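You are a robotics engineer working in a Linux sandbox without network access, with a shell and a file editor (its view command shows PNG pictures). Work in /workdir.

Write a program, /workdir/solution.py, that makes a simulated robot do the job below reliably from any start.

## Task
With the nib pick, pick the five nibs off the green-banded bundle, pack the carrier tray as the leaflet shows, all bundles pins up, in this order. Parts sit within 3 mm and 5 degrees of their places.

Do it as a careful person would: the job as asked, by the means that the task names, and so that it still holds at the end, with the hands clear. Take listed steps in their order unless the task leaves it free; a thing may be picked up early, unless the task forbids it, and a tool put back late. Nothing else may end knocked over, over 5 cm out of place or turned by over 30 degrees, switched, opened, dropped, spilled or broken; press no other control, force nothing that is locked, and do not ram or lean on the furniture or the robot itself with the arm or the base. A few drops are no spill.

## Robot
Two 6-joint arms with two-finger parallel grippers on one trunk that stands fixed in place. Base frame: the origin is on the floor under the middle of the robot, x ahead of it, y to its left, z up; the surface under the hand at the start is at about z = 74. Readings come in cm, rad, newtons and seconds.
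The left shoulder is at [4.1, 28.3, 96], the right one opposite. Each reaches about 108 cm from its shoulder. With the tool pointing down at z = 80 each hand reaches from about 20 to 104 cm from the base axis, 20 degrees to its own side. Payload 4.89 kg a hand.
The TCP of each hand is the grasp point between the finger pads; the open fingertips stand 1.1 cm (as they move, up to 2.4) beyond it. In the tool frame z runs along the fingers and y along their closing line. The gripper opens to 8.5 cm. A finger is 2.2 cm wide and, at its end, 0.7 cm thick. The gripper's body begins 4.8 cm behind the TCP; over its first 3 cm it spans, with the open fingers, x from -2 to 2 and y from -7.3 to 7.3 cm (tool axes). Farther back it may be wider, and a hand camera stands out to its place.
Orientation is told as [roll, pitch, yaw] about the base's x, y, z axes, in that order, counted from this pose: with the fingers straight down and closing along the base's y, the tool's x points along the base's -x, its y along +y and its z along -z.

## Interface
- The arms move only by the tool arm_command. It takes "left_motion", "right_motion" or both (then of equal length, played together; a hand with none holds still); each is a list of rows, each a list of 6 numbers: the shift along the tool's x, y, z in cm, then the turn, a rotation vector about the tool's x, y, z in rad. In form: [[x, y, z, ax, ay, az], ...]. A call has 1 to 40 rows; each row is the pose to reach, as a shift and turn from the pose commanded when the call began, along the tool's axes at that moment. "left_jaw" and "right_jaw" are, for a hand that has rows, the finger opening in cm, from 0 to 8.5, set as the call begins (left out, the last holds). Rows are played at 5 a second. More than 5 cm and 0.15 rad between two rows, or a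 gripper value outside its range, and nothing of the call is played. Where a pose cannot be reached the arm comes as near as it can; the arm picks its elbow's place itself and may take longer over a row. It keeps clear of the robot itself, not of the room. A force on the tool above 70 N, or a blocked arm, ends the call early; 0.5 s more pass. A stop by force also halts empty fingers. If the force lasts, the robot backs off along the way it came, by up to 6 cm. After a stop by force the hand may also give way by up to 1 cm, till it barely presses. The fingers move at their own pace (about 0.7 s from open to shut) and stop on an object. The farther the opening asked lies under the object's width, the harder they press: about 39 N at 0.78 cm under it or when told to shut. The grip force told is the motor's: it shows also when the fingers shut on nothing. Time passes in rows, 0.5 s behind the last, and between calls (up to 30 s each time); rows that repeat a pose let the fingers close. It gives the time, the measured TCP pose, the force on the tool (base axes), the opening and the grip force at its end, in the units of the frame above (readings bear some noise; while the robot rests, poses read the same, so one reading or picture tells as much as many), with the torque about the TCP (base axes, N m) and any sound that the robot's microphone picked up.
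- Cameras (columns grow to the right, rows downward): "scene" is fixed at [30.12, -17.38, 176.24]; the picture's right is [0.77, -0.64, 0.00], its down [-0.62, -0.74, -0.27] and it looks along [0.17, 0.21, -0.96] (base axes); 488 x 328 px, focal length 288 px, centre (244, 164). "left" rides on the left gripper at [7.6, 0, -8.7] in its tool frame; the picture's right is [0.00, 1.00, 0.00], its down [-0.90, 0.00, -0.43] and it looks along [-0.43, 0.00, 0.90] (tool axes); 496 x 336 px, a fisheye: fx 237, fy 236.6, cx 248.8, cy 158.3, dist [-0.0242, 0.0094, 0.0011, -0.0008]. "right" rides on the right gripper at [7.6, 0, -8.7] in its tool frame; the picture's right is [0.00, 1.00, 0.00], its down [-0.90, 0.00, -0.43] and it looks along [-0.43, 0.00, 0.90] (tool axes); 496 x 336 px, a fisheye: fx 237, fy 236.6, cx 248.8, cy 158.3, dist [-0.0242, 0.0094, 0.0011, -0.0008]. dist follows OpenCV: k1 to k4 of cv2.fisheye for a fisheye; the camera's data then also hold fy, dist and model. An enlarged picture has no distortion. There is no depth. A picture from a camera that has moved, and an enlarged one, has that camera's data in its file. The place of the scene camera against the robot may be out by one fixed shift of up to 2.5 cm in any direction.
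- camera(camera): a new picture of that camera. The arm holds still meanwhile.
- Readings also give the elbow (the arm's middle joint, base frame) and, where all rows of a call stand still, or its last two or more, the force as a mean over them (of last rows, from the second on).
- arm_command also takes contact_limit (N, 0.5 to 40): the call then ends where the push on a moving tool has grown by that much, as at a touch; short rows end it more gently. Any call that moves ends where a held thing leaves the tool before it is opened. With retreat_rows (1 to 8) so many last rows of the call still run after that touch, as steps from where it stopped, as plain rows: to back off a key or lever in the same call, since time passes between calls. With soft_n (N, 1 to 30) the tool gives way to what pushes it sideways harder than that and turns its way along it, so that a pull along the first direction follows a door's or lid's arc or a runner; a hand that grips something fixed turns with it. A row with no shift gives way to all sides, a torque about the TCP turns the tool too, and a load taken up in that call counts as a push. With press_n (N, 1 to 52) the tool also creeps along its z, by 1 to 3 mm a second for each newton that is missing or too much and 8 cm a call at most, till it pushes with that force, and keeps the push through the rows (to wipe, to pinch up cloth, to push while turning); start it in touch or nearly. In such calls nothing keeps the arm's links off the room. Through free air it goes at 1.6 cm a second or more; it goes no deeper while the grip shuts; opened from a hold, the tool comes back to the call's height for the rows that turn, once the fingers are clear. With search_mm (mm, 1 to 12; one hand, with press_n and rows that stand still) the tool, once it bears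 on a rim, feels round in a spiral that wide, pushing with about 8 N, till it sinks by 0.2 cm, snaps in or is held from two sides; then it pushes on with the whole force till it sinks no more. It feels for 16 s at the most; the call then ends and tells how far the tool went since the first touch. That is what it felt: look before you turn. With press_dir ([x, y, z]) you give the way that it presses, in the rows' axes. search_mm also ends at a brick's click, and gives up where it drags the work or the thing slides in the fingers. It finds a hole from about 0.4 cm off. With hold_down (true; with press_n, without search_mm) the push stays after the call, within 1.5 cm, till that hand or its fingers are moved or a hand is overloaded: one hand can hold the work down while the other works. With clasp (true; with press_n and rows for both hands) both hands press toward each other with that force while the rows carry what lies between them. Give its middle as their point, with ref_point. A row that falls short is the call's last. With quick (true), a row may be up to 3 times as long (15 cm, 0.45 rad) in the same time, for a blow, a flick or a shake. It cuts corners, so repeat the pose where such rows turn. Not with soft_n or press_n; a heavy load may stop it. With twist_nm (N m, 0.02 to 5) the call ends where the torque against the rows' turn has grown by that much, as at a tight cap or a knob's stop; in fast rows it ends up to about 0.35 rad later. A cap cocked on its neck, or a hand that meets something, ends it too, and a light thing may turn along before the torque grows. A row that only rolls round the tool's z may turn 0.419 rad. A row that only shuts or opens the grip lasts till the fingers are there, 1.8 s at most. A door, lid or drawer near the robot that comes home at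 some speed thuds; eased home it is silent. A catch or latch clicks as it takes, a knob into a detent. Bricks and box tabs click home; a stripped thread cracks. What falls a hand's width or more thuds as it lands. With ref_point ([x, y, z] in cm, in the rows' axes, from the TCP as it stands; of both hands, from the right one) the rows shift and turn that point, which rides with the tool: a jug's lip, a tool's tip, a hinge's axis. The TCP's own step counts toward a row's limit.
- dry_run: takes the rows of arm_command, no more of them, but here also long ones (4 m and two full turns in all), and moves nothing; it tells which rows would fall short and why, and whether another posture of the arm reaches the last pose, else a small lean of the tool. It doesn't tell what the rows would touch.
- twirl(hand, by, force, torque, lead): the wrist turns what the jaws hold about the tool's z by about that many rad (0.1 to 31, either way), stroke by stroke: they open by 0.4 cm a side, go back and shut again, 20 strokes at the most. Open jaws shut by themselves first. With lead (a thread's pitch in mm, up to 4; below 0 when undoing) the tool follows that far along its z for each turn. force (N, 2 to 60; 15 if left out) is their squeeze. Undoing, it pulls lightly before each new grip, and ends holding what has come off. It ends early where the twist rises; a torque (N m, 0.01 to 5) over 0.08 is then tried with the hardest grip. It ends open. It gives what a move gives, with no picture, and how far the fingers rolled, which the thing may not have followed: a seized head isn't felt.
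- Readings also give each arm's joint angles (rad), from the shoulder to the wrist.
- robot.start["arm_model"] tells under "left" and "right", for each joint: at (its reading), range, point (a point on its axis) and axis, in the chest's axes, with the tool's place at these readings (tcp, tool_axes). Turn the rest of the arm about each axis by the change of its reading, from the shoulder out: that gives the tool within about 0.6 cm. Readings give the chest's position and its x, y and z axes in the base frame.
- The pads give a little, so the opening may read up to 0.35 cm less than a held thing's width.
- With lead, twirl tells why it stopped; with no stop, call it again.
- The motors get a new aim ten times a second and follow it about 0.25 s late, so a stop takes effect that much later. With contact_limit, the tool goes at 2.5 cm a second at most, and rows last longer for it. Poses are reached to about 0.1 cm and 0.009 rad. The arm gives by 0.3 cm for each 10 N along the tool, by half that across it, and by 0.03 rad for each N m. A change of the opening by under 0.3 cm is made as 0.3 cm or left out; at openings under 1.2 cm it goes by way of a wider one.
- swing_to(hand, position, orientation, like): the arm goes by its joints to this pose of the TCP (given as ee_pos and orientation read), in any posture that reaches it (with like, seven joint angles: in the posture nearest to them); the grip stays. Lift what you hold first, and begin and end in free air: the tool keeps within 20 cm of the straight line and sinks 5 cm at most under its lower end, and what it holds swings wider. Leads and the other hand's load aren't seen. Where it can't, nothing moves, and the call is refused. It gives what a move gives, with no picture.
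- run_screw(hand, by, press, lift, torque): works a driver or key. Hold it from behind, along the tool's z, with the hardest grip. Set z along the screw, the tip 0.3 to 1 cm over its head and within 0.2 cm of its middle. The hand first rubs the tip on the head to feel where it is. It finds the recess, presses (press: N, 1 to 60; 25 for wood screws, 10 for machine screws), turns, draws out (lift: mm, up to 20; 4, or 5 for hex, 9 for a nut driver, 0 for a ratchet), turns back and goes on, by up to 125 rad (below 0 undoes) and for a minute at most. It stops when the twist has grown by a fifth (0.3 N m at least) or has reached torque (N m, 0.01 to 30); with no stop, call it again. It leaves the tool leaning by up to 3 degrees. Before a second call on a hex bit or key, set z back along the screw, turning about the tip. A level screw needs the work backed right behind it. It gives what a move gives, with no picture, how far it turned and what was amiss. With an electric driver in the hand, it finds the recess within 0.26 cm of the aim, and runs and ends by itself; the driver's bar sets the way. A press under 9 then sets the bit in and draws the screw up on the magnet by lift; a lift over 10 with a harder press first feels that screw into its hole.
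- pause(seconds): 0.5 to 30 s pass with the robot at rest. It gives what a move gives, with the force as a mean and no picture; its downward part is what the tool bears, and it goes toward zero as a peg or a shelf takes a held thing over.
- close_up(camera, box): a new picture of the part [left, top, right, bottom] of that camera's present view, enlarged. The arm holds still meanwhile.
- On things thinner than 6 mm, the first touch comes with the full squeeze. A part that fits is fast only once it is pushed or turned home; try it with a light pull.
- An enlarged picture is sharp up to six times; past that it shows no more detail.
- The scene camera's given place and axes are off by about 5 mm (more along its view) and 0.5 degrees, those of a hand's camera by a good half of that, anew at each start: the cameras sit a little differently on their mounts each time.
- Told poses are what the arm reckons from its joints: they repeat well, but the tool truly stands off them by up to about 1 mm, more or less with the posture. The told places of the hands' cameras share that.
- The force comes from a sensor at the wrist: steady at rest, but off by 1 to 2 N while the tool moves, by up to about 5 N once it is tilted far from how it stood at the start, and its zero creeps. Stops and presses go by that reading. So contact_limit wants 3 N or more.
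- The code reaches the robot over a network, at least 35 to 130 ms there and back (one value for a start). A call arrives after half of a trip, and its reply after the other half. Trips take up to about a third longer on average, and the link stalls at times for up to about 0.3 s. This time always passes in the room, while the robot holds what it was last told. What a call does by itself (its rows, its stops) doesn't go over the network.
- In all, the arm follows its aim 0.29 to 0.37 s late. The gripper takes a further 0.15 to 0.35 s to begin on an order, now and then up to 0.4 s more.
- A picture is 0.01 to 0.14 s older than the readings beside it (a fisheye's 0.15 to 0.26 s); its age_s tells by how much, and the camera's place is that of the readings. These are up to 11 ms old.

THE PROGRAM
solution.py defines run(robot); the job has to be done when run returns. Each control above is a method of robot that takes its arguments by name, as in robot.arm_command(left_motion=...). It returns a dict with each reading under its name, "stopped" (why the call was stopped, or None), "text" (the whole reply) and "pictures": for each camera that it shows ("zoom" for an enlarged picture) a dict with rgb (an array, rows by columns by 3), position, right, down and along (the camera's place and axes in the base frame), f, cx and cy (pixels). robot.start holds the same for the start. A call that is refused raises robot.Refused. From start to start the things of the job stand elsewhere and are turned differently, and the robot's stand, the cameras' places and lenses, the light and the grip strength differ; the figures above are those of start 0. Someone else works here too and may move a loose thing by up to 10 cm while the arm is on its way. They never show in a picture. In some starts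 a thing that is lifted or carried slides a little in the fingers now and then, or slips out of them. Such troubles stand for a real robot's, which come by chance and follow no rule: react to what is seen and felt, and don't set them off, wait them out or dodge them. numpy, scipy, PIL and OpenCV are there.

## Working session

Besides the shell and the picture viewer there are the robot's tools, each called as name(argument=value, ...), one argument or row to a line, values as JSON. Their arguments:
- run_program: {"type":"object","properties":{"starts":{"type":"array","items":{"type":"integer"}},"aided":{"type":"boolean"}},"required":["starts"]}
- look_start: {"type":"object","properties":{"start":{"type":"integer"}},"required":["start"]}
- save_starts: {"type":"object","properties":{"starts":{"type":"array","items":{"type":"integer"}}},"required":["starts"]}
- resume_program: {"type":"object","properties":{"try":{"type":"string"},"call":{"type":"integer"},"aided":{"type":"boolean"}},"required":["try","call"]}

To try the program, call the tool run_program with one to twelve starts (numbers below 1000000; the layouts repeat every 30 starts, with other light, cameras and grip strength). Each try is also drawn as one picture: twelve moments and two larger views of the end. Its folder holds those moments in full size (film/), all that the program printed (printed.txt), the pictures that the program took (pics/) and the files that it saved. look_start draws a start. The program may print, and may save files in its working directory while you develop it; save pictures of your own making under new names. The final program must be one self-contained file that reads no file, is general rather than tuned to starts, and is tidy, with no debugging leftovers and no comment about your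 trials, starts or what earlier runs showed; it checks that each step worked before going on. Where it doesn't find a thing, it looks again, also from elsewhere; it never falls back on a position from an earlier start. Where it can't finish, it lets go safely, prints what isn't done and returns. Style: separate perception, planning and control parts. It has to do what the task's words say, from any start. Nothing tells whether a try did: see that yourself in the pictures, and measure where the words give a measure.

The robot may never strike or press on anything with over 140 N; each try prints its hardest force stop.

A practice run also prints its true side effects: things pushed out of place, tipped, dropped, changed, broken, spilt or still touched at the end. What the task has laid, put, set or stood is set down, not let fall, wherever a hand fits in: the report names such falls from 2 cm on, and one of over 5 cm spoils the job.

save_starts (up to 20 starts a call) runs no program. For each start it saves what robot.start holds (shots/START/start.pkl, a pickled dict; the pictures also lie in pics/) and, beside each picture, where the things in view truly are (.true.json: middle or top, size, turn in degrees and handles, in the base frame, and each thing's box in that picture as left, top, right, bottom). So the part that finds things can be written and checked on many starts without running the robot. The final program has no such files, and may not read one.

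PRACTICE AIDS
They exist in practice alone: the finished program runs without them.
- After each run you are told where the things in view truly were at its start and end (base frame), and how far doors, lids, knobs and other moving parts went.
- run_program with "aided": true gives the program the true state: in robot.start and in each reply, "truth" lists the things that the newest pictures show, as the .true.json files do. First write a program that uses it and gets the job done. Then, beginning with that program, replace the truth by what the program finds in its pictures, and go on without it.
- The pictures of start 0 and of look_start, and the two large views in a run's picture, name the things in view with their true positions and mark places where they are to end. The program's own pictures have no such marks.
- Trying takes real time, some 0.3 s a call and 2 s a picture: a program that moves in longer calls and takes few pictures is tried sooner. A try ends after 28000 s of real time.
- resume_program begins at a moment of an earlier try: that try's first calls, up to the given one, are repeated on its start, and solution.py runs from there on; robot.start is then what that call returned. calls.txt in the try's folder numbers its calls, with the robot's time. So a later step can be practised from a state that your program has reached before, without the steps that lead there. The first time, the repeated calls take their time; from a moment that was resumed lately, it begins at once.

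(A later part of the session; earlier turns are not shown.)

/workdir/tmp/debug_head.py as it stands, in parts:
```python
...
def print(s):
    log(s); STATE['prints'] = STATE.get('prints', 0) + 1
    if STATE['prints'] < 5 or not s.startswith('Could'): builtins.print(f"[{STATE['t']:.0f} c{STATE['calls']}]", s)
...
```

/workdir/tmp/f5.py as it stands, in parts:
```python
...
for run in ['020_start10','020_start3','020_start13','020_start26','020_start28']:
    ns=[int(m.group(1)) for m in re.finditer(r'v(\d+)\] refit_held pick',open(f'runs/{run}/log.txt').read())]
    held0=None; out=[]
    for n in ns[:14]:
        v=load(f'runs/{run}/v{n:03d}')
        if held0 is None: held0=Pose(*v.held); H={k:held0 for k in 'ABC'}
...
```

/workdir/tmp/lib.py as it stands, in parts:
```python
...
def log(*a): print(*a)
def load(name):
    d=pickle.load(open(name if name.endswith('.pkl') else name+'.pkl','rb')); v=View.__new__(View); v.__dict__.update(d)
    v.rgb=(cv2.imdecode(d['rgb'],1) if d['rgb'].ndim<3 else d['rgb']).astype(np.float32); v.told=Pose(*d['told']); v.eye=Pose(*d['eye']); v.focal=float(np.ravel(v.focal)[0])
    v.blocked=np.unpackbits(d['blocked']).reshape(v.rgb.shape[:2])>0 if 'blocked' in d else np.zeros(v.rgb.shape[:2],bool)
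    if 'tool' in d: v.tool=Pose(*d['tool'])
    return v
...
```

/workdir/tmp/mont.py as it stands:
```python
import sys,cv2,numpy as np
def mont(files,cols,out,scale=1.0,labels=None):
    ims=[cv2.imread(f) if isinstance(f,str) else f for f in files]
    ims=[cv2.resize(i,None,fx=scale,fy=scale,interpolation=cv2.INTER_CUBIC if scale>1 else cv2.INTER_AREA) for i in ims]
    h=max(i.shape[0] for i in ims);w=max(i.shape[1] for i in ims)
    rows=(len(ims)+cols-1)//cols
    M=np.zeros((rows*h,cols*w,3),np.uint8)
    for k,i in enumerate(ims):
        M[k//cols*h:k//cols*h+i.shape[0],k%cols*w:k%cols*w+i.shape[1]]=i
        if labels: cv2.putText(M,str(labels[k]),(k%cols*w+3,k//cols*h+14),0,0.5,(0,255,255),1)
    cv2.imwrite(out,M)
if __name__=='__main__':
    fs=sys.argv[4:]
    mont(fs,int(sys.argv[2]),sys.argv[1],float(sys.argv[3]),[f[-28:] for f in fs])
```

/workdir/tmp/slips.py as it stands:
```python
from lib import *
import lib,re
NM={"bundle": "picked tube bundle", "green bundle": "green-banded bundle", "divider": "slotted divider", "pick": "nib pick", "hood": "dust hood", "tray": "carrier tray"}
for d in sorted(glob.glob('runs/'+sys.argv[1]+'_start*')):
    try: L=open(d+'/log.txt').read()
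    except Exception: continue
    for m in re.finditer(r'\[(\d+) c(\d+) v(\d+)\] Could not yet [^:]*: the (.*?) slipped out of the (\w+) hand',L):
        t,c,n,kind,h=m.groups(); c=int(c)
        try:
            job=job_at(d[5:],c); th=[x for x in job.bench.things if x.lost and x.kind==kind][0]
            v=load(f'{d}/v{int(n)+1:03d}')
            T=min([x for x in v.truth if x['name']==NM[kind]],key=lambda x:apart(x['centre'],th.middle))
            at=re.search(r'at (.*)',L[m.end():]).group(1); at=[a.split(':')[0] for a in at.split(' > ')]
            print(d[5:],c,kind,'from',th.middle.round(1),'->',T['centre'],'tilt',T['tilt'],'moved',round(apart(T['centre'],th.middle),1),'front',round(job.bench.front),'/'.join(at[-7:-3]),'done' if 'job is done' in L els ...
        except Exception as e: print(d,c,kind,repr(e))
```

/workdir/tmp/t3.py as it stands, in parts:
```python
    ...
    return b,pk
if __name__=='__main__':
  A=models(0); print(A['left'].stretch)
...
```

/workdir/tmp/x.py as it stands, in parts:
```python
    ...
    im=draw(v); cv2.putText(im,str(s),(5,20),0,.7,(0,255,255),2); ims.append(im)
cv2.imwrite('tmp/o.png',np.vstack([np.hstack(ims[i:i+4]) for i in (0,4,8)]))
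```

```bash
cd /workdir && python3 tmp/slips.py 023 2>&1 | cut -c1-200 | head -120; cat tmp/debug_head.py | head -90
```

```text
runs/023_start30 151 green bundle ValueError('min() iterable argument is empty')
runs/023_start30 175 green bundle ValueError('min() iterable argument is empty')
023_start30 233 bundle from [59.8 28.3 86. ] -> [58.4, 32.1, 77.7] tilt 0 moved 4.1 front 41 persist/pack_bundles/pack_bundle/seat done
023_start30 293 bundle from [50.6 21.8 85.5] -> [50.8, 22.3, 76.3] tilt 90 moved 0.5 front 41 pack_bundles/pack_bundle/stand_up/put_down done
023_start30 335 bundle from [57.2 23.8 86. ] -> [59.1, 23.6, 76.3] tilt 90 moved 1.9 front 41 pack_bundles/pack_bundle/stand_up/put_down done
023_start30 398 bundle from [ 67.7 -16.8  86. ] -> [70.2, -8.6, 77.8] tilt 0 moved 8.6 front 41 persist/pack_bundles/pack_bundle/seat done
023_start30 786 bundle from [ 57.7 -22.8  84.7] -> [57.2, -23.0, 77.5] tilt 125 moved 0.6 front 41 set_down/travel/dropping_fly/fly done
023_start30 867 bundle from [ 68.1 -13.1  85.9] -> [70.2, -8.6, 77.8] tilt 0 moved 5.0 front 41 persist/pack_bundles/pack_bundle/seat done
023_start30 925 hood from [ 73.5 -17.5  83.3] -> [74.1, -22.0, 77.2] tilt 0 moved 4.5 front 41 persist/fit_hood/seat done
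023_start31 152 green bundle from [57.1  8.8 85.4] -> [55.5, 8.3, 76.0] tilt 90 moved 1.7 front 51 pack_green/pack_bundle/stand_up/put_down FAILED
023_start31 196 bundle from [73.5 11.5 86.2] -> [66.5, 19.5, 76.3] tilt 90 moved 10.6 front 51 persist/pack_bundles/pack_bundle/seat FAILED
023_start31 208 bundle from [59.  34.  85.7] -> [59.8, 32.9, 76.3] tilt 90 moved 1.4 front 51 pack_bundles/pack_bundle/stand_up/put_down FAILED
023_start31 250 bundle from [ 74.7 -10.3  85.9] -> [68.1, -9.7, 76.0] tilt 90 moved 6.6 front 51 persist/pack_bundles/pack_bundle/seat FAILED
023_start31 324 bundle from [69.9 -9.  85.8] -> [60.9, -11.4, 76.0] tilt 90 moved 9.3 front 51 persist/pack_bundles/pack_bundle/seat FAILED
023_start31 336 bundle from [ 64.9 -24.5  85.7] -> [66.4, -23.9, 76.4] tilt 90 moved 1.7 front 51 pack_bundles/pack_bundle/stand_up/put_down FAILED
023_start31 378 bundle from [60.  17.8 84.5] -> [58.6, 23.5, 76.3] tilt 90 moved 5.8 front 51 pack_bundle/stand_up/bring_near/put_down FAILED
023_start31 510 bundle from [69.1  1.1 85.9] -> [73.1, -2.2, 77.8] tilt 0 moved 5.2 front 51 persist/pack_bundles/pack_bundle/seat FAILED
023_start31 552 bundle from [65.  -0.4 84.4] -> [65.0, 1.7, 76.0] tilt 90 moved 2.1 front 51 set_down/travel/dropping_fly/fly FAILED
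023_start31 599 hood from [80.6 -7.3 83.1] -> [80.0, -12.0, 80.3] tilt 23 moved 4.8 front 51 persist/fit_hood/seat FAILED
023_start34 191 green bundle from [52.3 14.3 85.2] -> [52.5, 12.0, 76.0] tilt 90 moved 2.3 front 42 pack_green/pack_bundle/stand_up/put_down FAILED
023_start34 235 bundle from [63.8 23.8 86. ] -> [65.8, 22.4, 76.0] tilt 90 moved 2.4 front 42 persist/pack_bundles/pack_bundle/seat FAILED
023_start34 247 bundle from [48.1 44.9 86.1] -> [47.9, 42.4, 76.3] tilt 90 moved 2.5 front 42 pack_bundles/pack_bundle/stand_up/put_down FAILED
023_start34 289 bundle from [49.2 34.  86.1] -> [50.8, 36.6, 76.3] tilt 90 moved 3.0 front 42 pack_bundles/pack_bundle/stand_up/put_down FAILED
023_start34 301 bundle from [56.1 34.9 85.4] -> [56.4, 34.7, 76.3] tilt 90 moved 0.4 front 42 pack_bundles/pack_bundle/stand_up/put_down FAILED
023_start34 421 bundle from [ 53.3 -20.4  85.8] -> [49.3, -21.1, 76.3] tilt 90 moved 4.1 front 42 persist/pack_bundles/pack_bundle/seat FAILED
023_start34 465 bundle from [ 56.4 -14.9  85.6] -> [57.8, -14.2, 76.3] tilt 90 moved 1.5 front 42 pack_bundles/pack_bundle/stand_up/put_down FAILED
023_start34 531 bundle from [54.1 10.3 79.8] -> [53.5, 10.1, 77.4] tilt 0 moved 0.6 front 42 pack_bundle/fetch/take/move FAILED
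023_start34 563 hood from [72.4 -6.  83. ] -> [73.7, -10.7, 78.9] tilt 12 moved 4.9 front 42 persist/fit_hood/seat FAILED
023_start35 163 green bundle from [77.2 11.5 86.2] -> [64.9, 15.4, 76.0] tilt 90 moved 12.9 front 55 persist/pack_green/pack_bundle/seat FAILED
023_start35 230 bundle from [65.8 32.9 85.8] -> [66.1, 33.3, 76.3] tilt 90 moved 0.5 front 55 pack_bundles/pack_bundle/stand_up/put_down FAILED
023_start35 318 bundle from [71.8 33.2 85.3] -> [65.9, 33.2, 76.3] tilt 90 moved 5.9 front 55 persist/restore_order/put_down FAILED
023_start39 184 bundle from [74.1 18.1 85.9] -> [68.4, 24.5, 77.8] tilt 55 moved 8.6 front 52 persist/pack_bundles/pack_bundle/seat FAILED
023_start39 196 bundle from [61.1 33.8 85.9] -> [65.4, 35.5, 76.2] tilt 90 moved 4.6 front 52 pack_bundles/pack_bundle/stand_up/put_down FAILED
023_start39 238 bundle from [ 62.7 -27.3  86.1] -> [58.4, -30.7, 77.7] tilt 0 moved 5.4 front 52 persist/pack_bundles/pack_bundle/seat FAILED
023_start39 266 bundle from [ 69.1 -36.9  86. ] -> [67.3, -31.7, 76.3] tilt 90 moved 5.5 front 52 persist/pack_bundles/pack_bundle/seat FAILED
023_start39 322 bundle from [ 63.9 -37.1  85.8] -> [67.3, -31.7, 76.3] tilt 90 moved 6.4 front 52 persist/pack_bundles/pack_bundle/seat FAILED
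023_start39 364 bundle from [ 70.9 -14.1  86.1] -> [74.2, -11.7, 77.8] tilt 0 moved 4.1 front 52 persist/pack_bundles/pack_bundle/seat FAILED
023_start39 403 bundle from [66.8 -1.2 86.3] -> [65.3, -1.4, 77.9] tilt 40 moved 1.5 front 52 hover/travel/dropping_fly/fly FAILED
runs/023_start42 154 green bundle ValueError('min() iterable argument is empty')
023_start43 155 green bundle from [67.1 10.4 85.8] -> [67.5, 13.1, 76.0] tilt 90 moved 2.8 front 61 pack_green/pack_bundle/stand_up/put_down FAILED
023_start43 216 bundle from [68.4 40.8 85.9] -> [72.9, 43.0, 76.2] tilt 90 moved 5.0 front 61 pack_bundles/pack_bundle/stand_up/put_down FAILED
023_start43 272 bundle from [79.2 15.7 85.9] -> [71.1, 18.1, 75.9] tilt 90 moved 8.4 front 61 persist/pack_bundles/pack_bundle/seat FAILED
023_start43 316 bundle from [75.3 30.6 85.7] -> [76.0, 30.0, 76.3] tilt 90 moved 1.0 front 61 pack_bundles/pack_bundle/stand_up/put_down FAILED
023_start43 338 bundle from [74.7 30.5 80.2] -> [73.2, 30.4, 77.7] tilt 0 moved 1.5 front 61 hover/travel/dropping_fly/fly FAILED
023_start43 367 bundle from [ 76.5 -19.8  86.2] -> [78.0, -18.3, 76.3] tilt 90 moved 2.2 front 61 persist/pack_bundles/pack_bundle/seat FAILED
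023_start43 395 bundle from [80.6 -3.6 85.5] -> [80.3, -3.3, 77.8] tilt 0 moved 0.4 front 61 persist/pack_bundles/pack_bundle/seat FAILED
023_start43 420 bundle from [ 74.8 -21.   85.8] -> [78.0, -18.3, 76.3] tilt 90 moved 4.2 front 61 persist/pack_bundles/pack_bundle/seat FAILED
023_start43 464 bundle from [ 77.3 -18.8  85.4] -> [77.9, -19.0, 76.3] tilt 90 moved 0.6 front 61 pack_bundles/pack_bundle/stand_up/put_down FAILED
023_start43 526 hood from [82.5 -1.4 83.3] -> [87.2, -6.4, 81.2] tilt 21 moved 6.9 front 61 persist/fit_hood/seat FAILED
023_start48 159 green bundle from [64.2  7.4 84.9] -> [65.2, 7.6, 76.0] tilt 90 moved 1.0 front 52 pack_green/pack_bundle/stand_up/put_down FAILED
023_start48 203 bundle from [73.3 17.3 86. ] -> [67.0, 17.9, 76.2] tilt 90 moved 6.4 front 52 persist/pack_bundles/pack_bundle/seat FAILED
023_start48 215 bundle from [58.7 31.  86.1] -> [61.1, 29.7, 76.3] tilt 90 moved 2.7 front 52 pack_bundles/pack_bundle/stand_up/put_down FAILED
023_start48 279 bundle from [ 69.1 -34.   86. ] -> [68.1, -38.9, 77.7] tilt 0 moved 5.0 front 52 persist/pack_bundles/pack_bundle/seat FAILED
023_start48 309 bundle from [ 59.5 -38.6  85.8] -> [60.1, -39.4, 76.3] tilt 90 moved 1.0 front 52 pack_bundles/pack_bundle/stand_up/put_down FAILED
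023_start48 351 bundle from [ 66.8 -29.3  85. ] -> [67.0, -30.1, 76.3] tilt 90 moved 0.9 front 52 pack_bundles/pack_bundle/stand_up/put_down FAILED
023_start48 394 bundle from [60.1 14.9 84.5] -> [58.8, 19.9, 76.3] tilt 90 moved 5.2 front 52 pack_bundle/stand_up/bring_near/put_down FAILED
023_start48 508 bundle from [65.5 -4.  84.5] -> [71.8, -0.3, 77.8] tilt 0 moved 7.3 front 52 pack_bundle/stand_up/bring_near/put_down FAILED
023_start48 557 hood from [79.1 -7.1 83.2] -> [79.6, -11.6, 80.5] tilt 25 moved 4.5 front 52 persist/fit_hood/seat FAILED
023_start51 86 divider from [70.2 24.  78.8] -> [70.3, 24.0, 76.3] tilt 0 moved 0.1 front 42 pack_dividers/fetch/take/move FAILED
023_start51 185 bundle from [59.6 31.1 85.9] -> [57.8, 35.5, 77.7] tilt 0 moved 4.8 front 42 persist/pack_bundles/pack_bundle/seat FAILED
023_start51 227 bundle from [62.9 20.6 85.8] -> [69.3, 22.7, 76.4] tilt 90 moved 6.8 front 42 persist/pack_bundles/pack_bundle/seat FAILED
023_start51 270 bundle from [49.1 23.6 85.7] -> [51.7, 24.5, 76.3] tilt 90 moved 2.8 front 42 pack_bundles/pack_bundle/stand_up/put_down FAILED
023_start51 282 bundle from [ 57.9 -15.7  85.8] -> [56.4, -23.9, 76.3] tilt 90 moved 8.3 front 42 persist/pack_bundles/pack_bundle/seat FAILED
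023_start52 190 bundle from [60.1 38.9 85.8] -> [64.9, 41.2, 76.3] tilt 90 moved 5.3 front 54 pack_bundles/pack_bundle/stand_up/put_down FAILED
023_start52 233 bundle from [60.6 27.8 85.5] -> [62.8, 28.2, 76.3] tilt 90 moved 2.3 front 54 pack_bundles/pack_bundle/stand_up/put_down FAILED
023_start52 262 bundle from [ 73.3 -23.1  86. ] -> [71.3, -22.0, 76.3] tilt 90 moved 2.3 front 54 persist/pack_bundles/pack_bundle/seat FAILED
023_start52 292 bundle from [ 63.7 -32.   85.7] -> [66.0, -33.5, 76.3] tilt 90 moved 2.8 front 54 pack_bundles/pack_bundle/stand_up/put_down FAILED
023_start52 409 bundle from [67.3 29.2 85.8] -> [69.4, 27.8, 76.4] tilt 90 moved 2.5 front 54 pack_bundles/pack_bundle/stand_up/put_down FAILED
023_start52 419 bundle from [68.6 28.1 85.2] -> [66.8, 28.9, 76.3] tilt 90 moved 1.9 front 54 set_down/travel/dropping_fly/fly FAILED
023_start52 464 hood from [82.9 -9.6 83.3] -> [84.9, -14.3, 78.9] tilt 12 moved 5.1 front 54 persist/fit_hood/seat FAILED
023_start57 112 divider from [88.7 19.  78.8] -> [88.7, 19.0, 76.3] tilt 180 moved 0.0 front 57 pack_dividers/fetch/take/move done
023_start57 163 green bundle from [62.5  0.1 85.3] -> [62.8, -1.8, 76.0] tilt 90 moved 1.9 front 57 pack_green/pack_bundle/stand_up/put_down done
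023_start57 207 bundle from [74.6 16.3 86.2] -> [73.2, 14.7, 76.3] tilt 90 moved 2.2 front 57 persist/pack_bundles/pack_bundle/seat done
023_start57 237 bundle from [65.4 14.8 85.1] -> [65.6, 15.1, 76.3] tilt 90 moved 0.4 front 57 pack_bundles/pack_bundle/stand_up/put_down done
023_start57 279 bundle from [66.3 26.  85.9] -> [71.8, 27.9, 76.2] tilt 90 moved 5.8 front 57 pack_bundles/pack_bundle/stand_up/put_down done
023_start57 321 bundle from [72.8 15.2 85.1] -> [73.1, 15.9, 76.3] tilt 90 moved 0.7 front 57 pack_bundles/pack_bundle/stand_up/put_down done
023_start57 392 bundle from [ 72.4 -33.   86.1] -> [72.4, -28.2, 76.3] tilt 90 moved 4.8 front 57 persist/pack_bundles/pack_bundle/seat done
023_start57 401 bundle from [ 72.5 -34.2  86. ] -> [68.6, -38.2, 77.7] tilt 0 moved 5.6 front 57 hover/travel/dropping_fly/fly done
023_start57 495 hood from [ 84.  -15.6  83.2] -> [86.2, -22.0, 77.2] tilt 0 moved 6.7 front 57 persist/fit_hood/seat done
runs/023_start58 174 green bundle ValueError('min() iterable argument is empty')
runs/023_start58 217 bundle ValueError('min() iterable argument is empty')
023_start58 260 bundle from [ 74.7 -18.9  86. ] -> [73.7, -22.1, 79.6] tilt 31 moved 3.3 front 52 persist/pack_bundles/pack_bundle/seat FAILED
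023_start58 377 bundle from [82.6 -3.9 85.5] -> [77.4, -2.1, 80.3] tilt 34 moved 5.5 front 52 persist/pack_bundles/pack_bundle/seat FAILED
023_start58 389 bundle from [ 59.2 -33.3  85.7] -> [59.4, -34.4, 76.3] tilt 90 moved 1.1 front 52 pack_bundles/pack_bundle/stand_up/put_down FAILED
023_start58 444 bundle from [ 70.9 -14.7  86.1] -> [73.7, -23.1, 79.6] tilt 10 moved 8.8 front 52 persist/pack_bundles/pack_bundle/seat FAILED


# debugging aids
import pickle, traceback, time
np.set_printoptions(precision=3, suppress=True, linewidth=170)
STATE = dict(t=0, calls=0, views=0, truth=[])
NAMES = {"bundle": "picked tube bundle", "green bundle": "green-banded bundle", "divider": "slotted divider", "pick": "nib pick", "hood": "dust hood", "tray": "carrier tray"}
import builtins
def log(*a):
    with open('log.txt', 'a') as f: builtins.print(f"[{STATE['t']:.0f} c{STATE['calls']} v{STATE['views']}]", *a, file=f)
def print(s):
    log(s); STATE['prints'] = STATE.get('prints', 0) + 1
    if STATE['prints'] < 5 or not s.startswith('Could'): builtins.print(f"[{STATE['t']:.0f} c{STATE['calls']}]", s)
def log_trace():
    tb = traceback.extract_tb(__import__("sys").exc_info()[2]); log("  at", " > ".join(f"{f.name}:{f.lineno}" for f in tb))
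def log_reply(hand, reply, stopped, miss):
    STATE['t'] = reply['t']; STATE['calls'] += 1
    extra = [l for l in reply['text'].split('\n') if l and not l.startswith(('left_', 'right_', 'chest', 't:'))]
    if stopped or (extra and any(k in ' '.join(extra).lower() for k in ('sound', 'thud', 'click'))):
        log("   reply", hand.name, stopped and stopped.replace("the force on the tool changed by as much as was asked; the commanded pose now lies on the row's line, as far along as the tool got", "CONTACT"), miss[:3], hand.force, hand.gap, ' | '.join(extra)[:260] if stopped == 'fell short' or not stopped else [e for e in extra if 'ound' in e])
def log_view(hand, v):
    STATE['calls'] += 1; STATE['views'] += 1
    d = dict(v.__dict__); d['rgb'] = cv2.imencode('.png', v.rgb.astype(np.uint8))[1]
    for k in ('told', 'eye', 'tool'): d[k] = (d[k].p, d[k].R)
    d['blocked'] = np.packbits(v.blocked); d['gap'] = hand.gap
    d['truth'] = STATE['truth'] = hand.robot.last.get('truth') or []
    d['things'] = [(t.kind, t.pose.p, t.pose.R, t.lost, t.seat is not None, t is hand.load) for t in hand.bench.things]
    d['held'] = (hand.held.p, hand.held.R) if hand.load else None
    pickle.dump(d, open(f"v{STATE['views']:03d}.pkl", 'wb'))
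def log_change(thing, pose):
    tw = thing.pose.twist_to(pose); mid = pose([0, 0, 3.39]) if thing.kind in BUNDLES else pose.p
    T = [t for t in STATE['truth'] if t['name'] == NAMES[thing.kind]]; s = ''
    if T:
        t = min(T, key=lambda t: np.linalg.norm(np.array(t['centre']) - mid))
        s = f"vs truth {(mid - t['centre']).round(2)} yaw {np.degrees(pose.yaw):.1f}/{t['yaw']} tilt {np.degrees(np.arccos(min(1, abs(pose.R[2, 2])))):.1f}/{t.get('tilt')}"
    log("  seen", thing.kind, mid.round(2), "change", (pose.p - thing.pose.p).round(2), np.degrees(tw[3:]).round(1), s)
import io, zlib, base64
class Packer(pickle.Pickler):
    def persistent_id(self, o):
        if isinstance(o, Spy) or isinstance(o, View): return ('none', '')
        if isinstance(o, type) and o.__module__ == Pose.__module__: return ('class', o.__name__)
        if isinstance(o, type) and issubclass(o, Exception): return ('none', '')
        if isinstance(o, np.ndarray) and o.ndim == 3 and o.size > 1e5: return ('array', o.shape)
class Unpacker(pickle.Unpickler):
    def persistent_load(self, pid): return {'none': lambda a: None, 'class': lambda a: globals()[a], 'array': lambda a: np.zeros(a, np.uint8)}[pid[0]](pid[1])
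def snapshot():
    job = STATE.get('job')
    if job:
        f = io.BytesIO(); Packer(f).dump(job)
        with open('states.pkl', 'ab') as g: pickle.dump((STATE['calls'], zlib.compress(f.getvalue())), g)
class Spy:
    def __init__(self, robot): self._r, self.last = robot, {}
    def __getattr__(self, n):
        a = getattr(self._r, n)
        if n in ('close_up', 'camera', 'arm_command'):
            def f(**k):
                snapshot(); r = a(**k)
                if n != 'arm_command': self.last = r
                return r
            return f
        return a
SAVED = None
def experiment(job):
    steps = job.steps()[1:]; job.steps = lambda: steps; STATE['job'] = None; job.run()
def run(robot):
    t0 = time.time(); robot = Spy(robot)
    if SAVED:
        job = Unpacker(io.BytesIO(zlib.decompress(base64.b64decode(SAVED)))).load()
        job.troubles = (Trouble, robot.Refused, ValueError); job.scout.panoramas = []
        for h in job.hands.values(): h.robot, h.jaw = robot, None
        experiment(job)
    else:
        job = STATE['job'] = Job(robot); job.run()
    print(f"real {round(time.time() - t0)} cpu {round(time.process_time())}")
```

```bash
cd /workdir && cat tmp/brief.sh tmp/show.sh; grep -n "Could not\|STEP\|tray goal" runs/023_start35/log.txt | cut -c1-170 | head -30; echo; awk '/ c15[0-9] /,/ c230 /' runs/023_start42/log.txt | grep -v "refit\|  at " | cut -c1-200 | head -70
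```

```text
#!/bin/sh
# brief.sh RUN : the main events of a run
for d in /workdir/runs/$1*; do echo "== $d"; grep -E "STEP|Could|  at |lowered|misfit|set down|tray goal|pressed|done|fell short|ound|slipped" $d/log.txt | sed -E 's/ +/ /g; s/^\[([0-9]+) c([0-9]+) v([0-9]+)\] (lowered|misfit|set down|pressed)/\4/; s/set down ([a-z ]+)\[[^]]*\]/down \1/; s/lowered /L /; s/misfit [a-z ]+/m/; s/(bundle|divider) //; s/joints allow.*//' | cut -c1-170 | awk '{ if ($0 ~ /^\[/) printf "\n%s ", $0; else printf "%s; ", $0 }'; echo; done
#!/bin/sh
# show.sh RUN FROM TO (call numbers)
awk -v a=$2 -v b=$3 '{c=substr($2,2)+0; if (c>=a && c<=b) print}' /workdir/runs/$1/log.txt | grep -vE "star \[|cap share" | sed -E 's/ +/ /g; s/stopped in row ([0-9]+) \([a-z ]*\)/r\1/; s/change/ch/; s/vs truth/vt/; s/^\[[0-9]+ /[/; s/\[ /[/g; s/ \]/]/g' | cut -c1-${4:-190}
1:[0 c0 v0] STEP look over the bench
17:[132 c67 v29] STEP pick the nibs off the green bundle
18:[132 c67 v29] STEP put the pick back
19:[132 c67 v29] STEP fit the dividers
84:[294 c139 v49] STEP put the green bundle in the middle
94:[361 c163 v51] Could not yet put the green bundle in the middle: the green bundle slipped out of the left hand.
120:[449 c203 v61] STEP pack the eight other bundles
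139:[519 c230 v67] Could not yet pack the eight other bundles: the bundle slipped out of the left hand.
191:[742 c315 v82] Could not yet pack the eight other bundles: the left hand cannot reach the place of the bundle.
193:[755 c318 v82] Could not yet pack the eight other bundles: the bundle slipped out of the left hand.
205:[818 c341 v85] Could not yet pack the eight other bundles: the left hand cannot reach the place of the bundle.
212:[863 c355 v86] Could not yet pack the eight other bundles: the left hand cannot reach the place of the bundle.
219:[908 c369 v87] Could not yet pack the eight other bundles: the left hand cannot reach the place of the bundle.
226:[953 c383 v88] Could not yet pack the eight other bundles: the left hand cannot reach the place of the bundle.
233:[998 c397 v89] Could not yet pack the eight other bundles: the left hand cannot reach the place of the bundle.
240:[1044 c411 v90] Could not yet pack the eight other bundles: the left hand cannot reach the place of the bundle.
247:[1089 c425 v91] Could not yet pack the eight other bundles: the left hand cannot reach the place of the bundle.
254:[1132 c439 v92] Could not yet pack the eight other bundles: the left hand cannot reach the place of the bundle.

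[314 c150 v48] gap 4.05
[323 c154 v48] Could not yet put the green bundle in the middle: the green bundle slipped out of the left hand.
[328 c157 v49] looked for green bundle [61.021  9.603 76.   ] 0.0 []
[331 c159 v50] looked for green bundle [69.021  9.603 76.   ] 0.0 [[65.5, 20.0, 76.0]]
[331 c159 v50] take green bundle [65.47  20.003 76.   ] [65.585 18.658 76.8  ] [-0.06   0.705 -0.707] 5.58
[342 c162 v51] Could not yet put the green bundle in the middle: the green bundle is not where it was.
[348 c164 v52] looked for green bundle [65.47  20.003 76.   ] 0.0 []
[350 c166 v53] looked for green bundle [73.47  20.003 76.   ] 0.0 []
[353 c168 v54] looked for green bundle [65.47  28.003 76.   ] 0.0 []
[356 c170 v55] looked for green bundle [57.47  20.003 76.   ] 0.0 []
[358 c172 v56] looked for green bundle [65.47  12.003 76.   ] 0.0 [[65.7, 19.6, 76.0]]
[358 c172 v56] take green bundle [65.683 19.576 76.   ] [65.632 18.227 76.8  ] [ 0.026  0.707 -0.707] 5.58
[370 c175 v57] Could not yet put the green bundle in the middle: the green bundle is not where it was.
[376 c177 v58] looked for green bundle [65.683 19.576 76.   ] 0.0 [[65.7, 18.8, 76.0]]
[376 c177 v58] take green bundle [65.654 18.777 76.   ] [65.628 17.427 76.8  ] [ 0.013  0.707 -0.707] 5.58
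[386 c180 v59]   seen green bundle [65.62 18.04 76.  ] change [-0.34 -0.3   0.  ] [5.3 0.  0. ] 
[386 c180 v59] take green bundle [65.592 18.484 76.   ] [65.691 17.137 76.8  ] [-0.052  0.705 -0.707] 5.58
[391 c183 v60]   seen green bundle [65.62 17.99 76.  ] change [-0.2  -0.08  0.  ] [3.4 0.  0. ] 
[398 c186 v60] gap 4.12
[411 c191 v60]    reply left stopped in row 5 (left hand): CONTACT [-1.943  0.005 -1.825] [-1.6  0.9 -1.9] 4.12 []
[411 c191 v60] set down green bundle [62.644 15.455 74.   ] 1.84
[412 c192 v60] Could not yet put the green bundle in the middle: something is in the way of setting the green bundle down.
[419 c195 v60]    reply left stopped in row 5 (left hand): CONTACT [-1.896  0.028 -1.781] [-1.2  1.3 -1.3] 4.12 []
[419 c195 v60] set down green bundle [55.247 12.432 74.   ] 1.77
[420 c196 v60] Could not yet put the green bundle in the middle: something is in the way of setting the green bundle down.
[429 c199 v60]    reply left stopped in row 5 (left hand): CONTACT [-1.897  0.05  -1.828] [-2.1  0.6  0.9] 4.08 []
[429 c199 v60] set down green bundle [62.723  7.893 74.   ] 1.81
[430 c200 v60] Could not yet put the green bundle in the middle: something is in the way of setting the green bundle down.
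[439 c203 v60]    reply left stopped in row 5 (left hand): CONTACT [-1.853 -0.017 -1.759] [-2.   1.4 -2. ] 4.08 []
[439 c203 v60] set down green bundle [64.261 -7.103 74.   ] 1.73
[441 c204 v60] Could not yet put the green bundle in the middle: something is in the way of setting the green bundle down.
[452 c207 v60]    reply left stopped in row 5 (left hand): CONTACT [-1.85  -0.039 -1.799] [ 0.7  0.1 -2.3] 4.08 []
[452 c207 v60] set down green bundle [73.279 16.898 74.   ] 1.67
[454 c208 v60] Could not yet put the green bundle in the middle: something is in the way of setting the green bundle down.
[462 c211 v60]    reply left stopped in row 5 (left hand): CONTACT [-1.783  0.104 -1.702] [ 1.5 -0.9 -0.5] 4.08 []
[462 c211 v60] set down green bundle [80.755 16.851 74.   ] 1.64
[463 c212 v60] Could not yet put the green bundle in the middle: something is in the way of setting the green bundle down.
[472 c215 v60]    reply left stopped in row 3 (left hand): CONTACT [-2.602 -0.005 -2.565] [ 0.2 -0.2 -1.4] 4.08 []
[472 c215 v60] set down green bundle [88.275 19.776 74.   ] 2.83
[473 c216 v60] Could not yet put the green bundle in the middle: something is in the way of setting the green bundle down.
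[481 c219 v60]    reply left stopped in row 5 (left hand): CONTACT [-1.754  0.069 -1.688] [-1.3  1.7 -0.6] 4.08 []
[481 c219 v60] set down green bundle [91.202 39.361 74.   ] 1.61
[490 c223 v60]    reply left stopped in row 5 (left hand): CONTACT [-1.735  0.022 -1.65 ] [-0.1  1.6 -0.8] 4.05 []
[490 c223 v60] set down green bundle [83.777 42.357 74.   ] 1.57
[494 c225 v60]    reply left stopped in row 8 (left hand): CONTACT [-4.717  0.02  -4.73 ] [-0.5  1.4 -1.2] 4.05 []
[503 c229 v60] Not done: put the green bundle in the middle; pack the eight other bundles; fit the hood
[503 c229 v60] real 849 cpu 54
```

View /workdir/runs/023_start42/film.png

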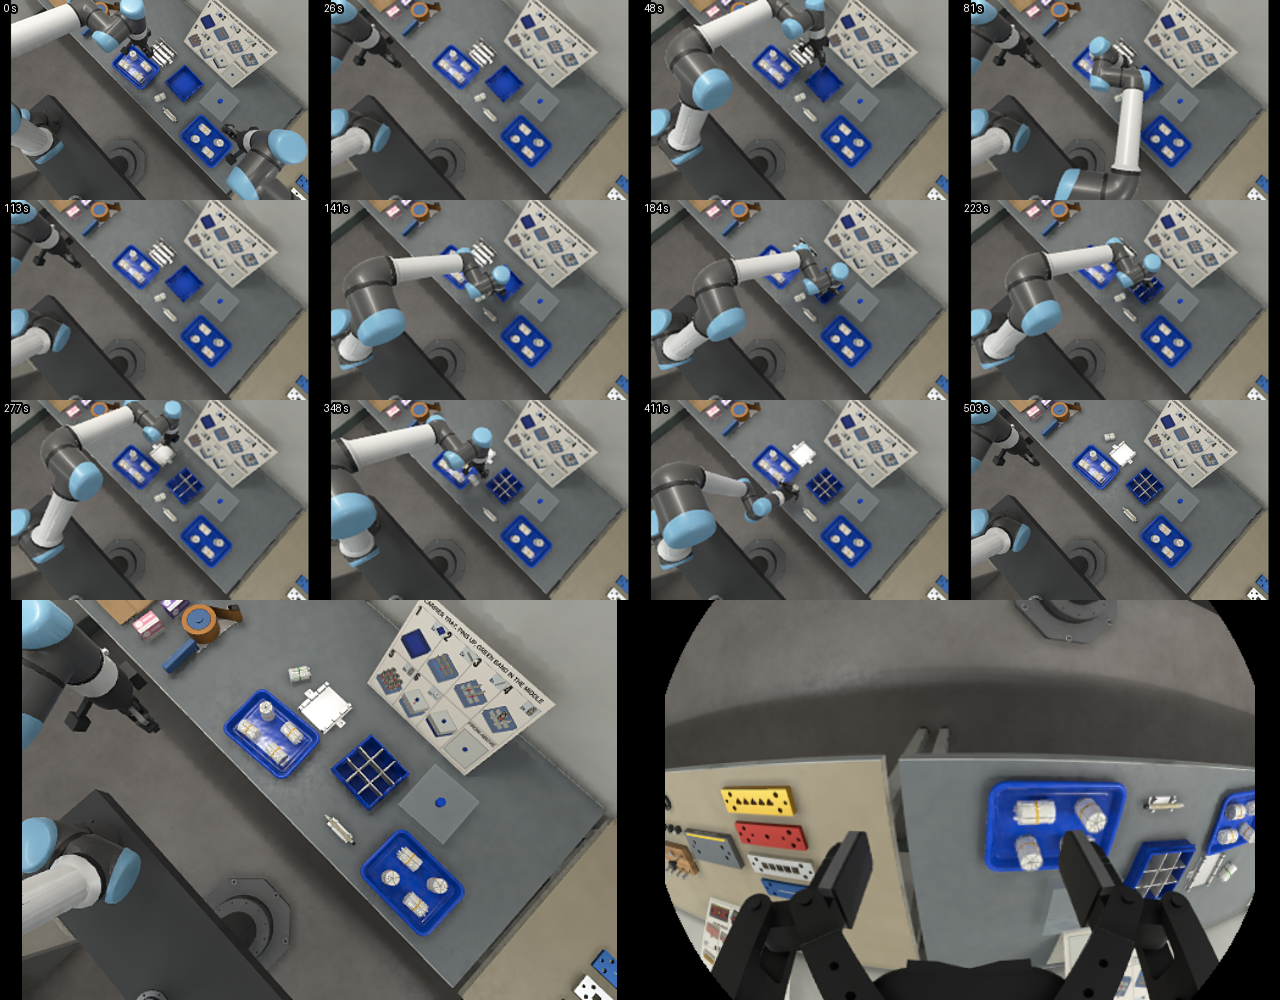

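```bash
cd /workdir && cat tmp/lib.py | head -80; cat > tmp/after.py <<'EOF'
from lib import *
import re
def first_view(run, call):
    L=open(f'runs/{run}/log.txt').read()
    m=re.search(r'\[\d+ c%d v(\d+)\] Could'%call, L); return int(m.group(1))+1
if __name__=='__main__':
    ims=[]
    for a in sys.argv[1:]:
        run,c,*k=a.split(':'); n=first_view(run,int(c))+(int(k[0]) if k else 0)
        v=load(f'runs/{run}/v{n:03d}'); im=v.rgb.astype(np.uint8).copy()
        cv2.putText(im,f'{run} v{n}',(5,18),0,0.6,(255,0,0),2); ims.append(cv2.resize(im,(420,420),interpolation=cv2.INTER_AREA))
    while len(ims)%3: ims.append(ims[0]*0)
    cv2.imwrite('tmp/o.png',np.vstack([np.hstack(ims[i:i+3]) for i in range(0,len(ims),3)])[...,::-1])
EOF
cd tmp && python3 -c "print()" && cd .. && python3 tmp/after.py 023_start39:184 023_start39:403 023_start58:260 023_start58:377 023_start30:786 023_start42:154:1
```

```text
import glob,pickle,sys
sys.path.insert(0,'/workdir/tmp')
for _f in sorted(glob.glob('/workdir/src/[a-y]_*.py')): exec(compile(open(_f).read(),_f,'exec'))
np.set_printoptions(precision=3,suppress=True,linewidth=170)
def start(s): return pickle.load(open(f'/workdir/shots/{s}/start.pkl','rb'))
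def models(s=0):
    d=start(s); return {h:ArmModel(d['arm_model'][h],np.array(d['chest position'])) for h in HANDS}
import builtins
DEBUG=True
def log(*a): print(*a)
def load(name):
    d=pickle.load(open(name if name.endswith('.pkl') else name+'.pkl','rb')); v=View.__new__(View); v.__dict__.update(d)
    v.rgb=(cv2.imdecode(d['rgb'],1) if d['rgb'].ndim<3 else d['rgb']).astype(np.float32); v.told=Pose(*d['told']); v.eye=Pose(*d['eye']); v.focal=float(np.ravel(v.focal)[0])
    v.blocked=np.unpackbits(d['blocked']).reshape(v.rgb.shape[:2])>0 if 'blocked' in d else np.zeros(v.rgb.shape[:2],bool)
    if 'tool' in d: v.tool=Pose(*d['tool'])
    return v
def rectify(v,o,ex,ey,rx,ry,s,grid=1.0,gain=1.0):
    """plane picture with grid; x right, y down"""
    xs=np.arange(rx[0],rx[1],1/s); ys=np.arange(ry[0],ry[1],1/s)
    X,Y=np.meshgrid(xs,ys); P=np.asarray(o,float)+X[...,None]*np.asarray(ex,float)+Y[...,None]*np.asarray(ey,float)
    uv=v.project(P); im=v.sample(uv); im[~v.shows(uv,border=0)]//=3
    im=np.ascontiguousarray((255*np.clip(im/255,0,1)**(1/gain))[...,::-1]).astype(np.uint8)
    if grid:
        ov=im.copy()
        for g in np.arange(np.ceil(rx[0]/grid)*grid,rx[1],grid):
            c=int(round((g-rx[0])*s)); ov[:,c:c+1]=(0,255,0); cv2.putText(im,f'{g:g}',(c+1,10),0,.35,(0,255,255),1)
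        for g in np.arange(np.ceil(ry[0]/grid)*grid,ry[1],grid):
            c=int(round((g-ry[0])*s)); ov[c:c+1]=(0,255,0); cv2.putText(im,f'{g:g}',(1,c-1),0,.35,(0,255,255),1)
        m=(ov!=im).any(2)&(ov==(0,255,0)).all(2); im[m]=(im[m]*.65+ov[m]*.35).astype(np.uint8)
    return im
from mont import mont
CAL0={'left':np.array([.1386,-.1768,-.2161,.0057,-.0104,-.0022]),'right':np.array([.0398,-.0779,-.5435,-.0007,-.0057,-.0026])}
def oldv(n,h): return View(pickle.load(open(n+'.pkl','rb')),CAL0[h])
def draw(v,pts=(),edges=(),s=1):
    im=cv2.resize(np.ascontiguousarray(v.rgb[...,::-1]).astype(np.uint8),None,fx=s,fy=s,interpolation=cv2.INTER_CUBIC)
    for k,P in enumerate(pts):
        for u in v.project(np.atleast_2d(P)): cv2.circle(im,tuple(int(round(a)) for a in np.clip((u+.5)*s-.5,-9,9999)),1,[(0,0,255),(0,255,0),(255,0,255),(0,255,255),(255,255,0)][k%5],-1)
    for e in edges:
        for u in e.pixels: cv2.circle(im,tuple(int(round(a)) for a in (u+.5)*s-.5),1,(0,255,255),-1)
    return im
S12=[2,4,5,6,15,19,20,29]
def truth(d):
    T={}
    for t in pickle.load(open(d+'truth.pkl','rb')): T.setdefault(t['name'],[]).append(t)
    return T
def bgr(rgb): return np.ascontiguousarray(np.clip(rgb,0,255)[...,::-1]).astype(np.uint8)
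def loadc(s,n):
    v=load(f'runs/012_start{s}/'+n); v.eye=v.told.nudged(pickle.load(open('tmp/cal12.pkl','rb'))[s,n.split('_')[0]]); return v
def bench_of(v):
    b=Bench()
    for kind,p,R,lost,seat,held in v.things:
        if kind=='rack': continue
        t=b.add(kind,Pose(p,R))
        if seat: t.seat=b.one('tray').pose.inverse()@t.pose
    b.front=min(t.pose.p[0] for t in b.all('bin'))-BIN_HALF[0]-1
    return b
import io,zlib
class _Un(pickle.Unpickler):
    def persistent_load(self, pid): return {'none': lambda a: None, 'class': lambda a: globals()[a], 'array': lambda a: np.zeros(a, np.uint8)}[pid[0]](pid[1])
def job_at(run,call):
    f=open(f'/workdir/runs/{run}/states.pkl','rb')
    while True:
        n,b=pickle.load(f)
        if n==call: return _Un(io.BytesIO(zlib.decompress(b))).load()
def log_change(*a): pass
```

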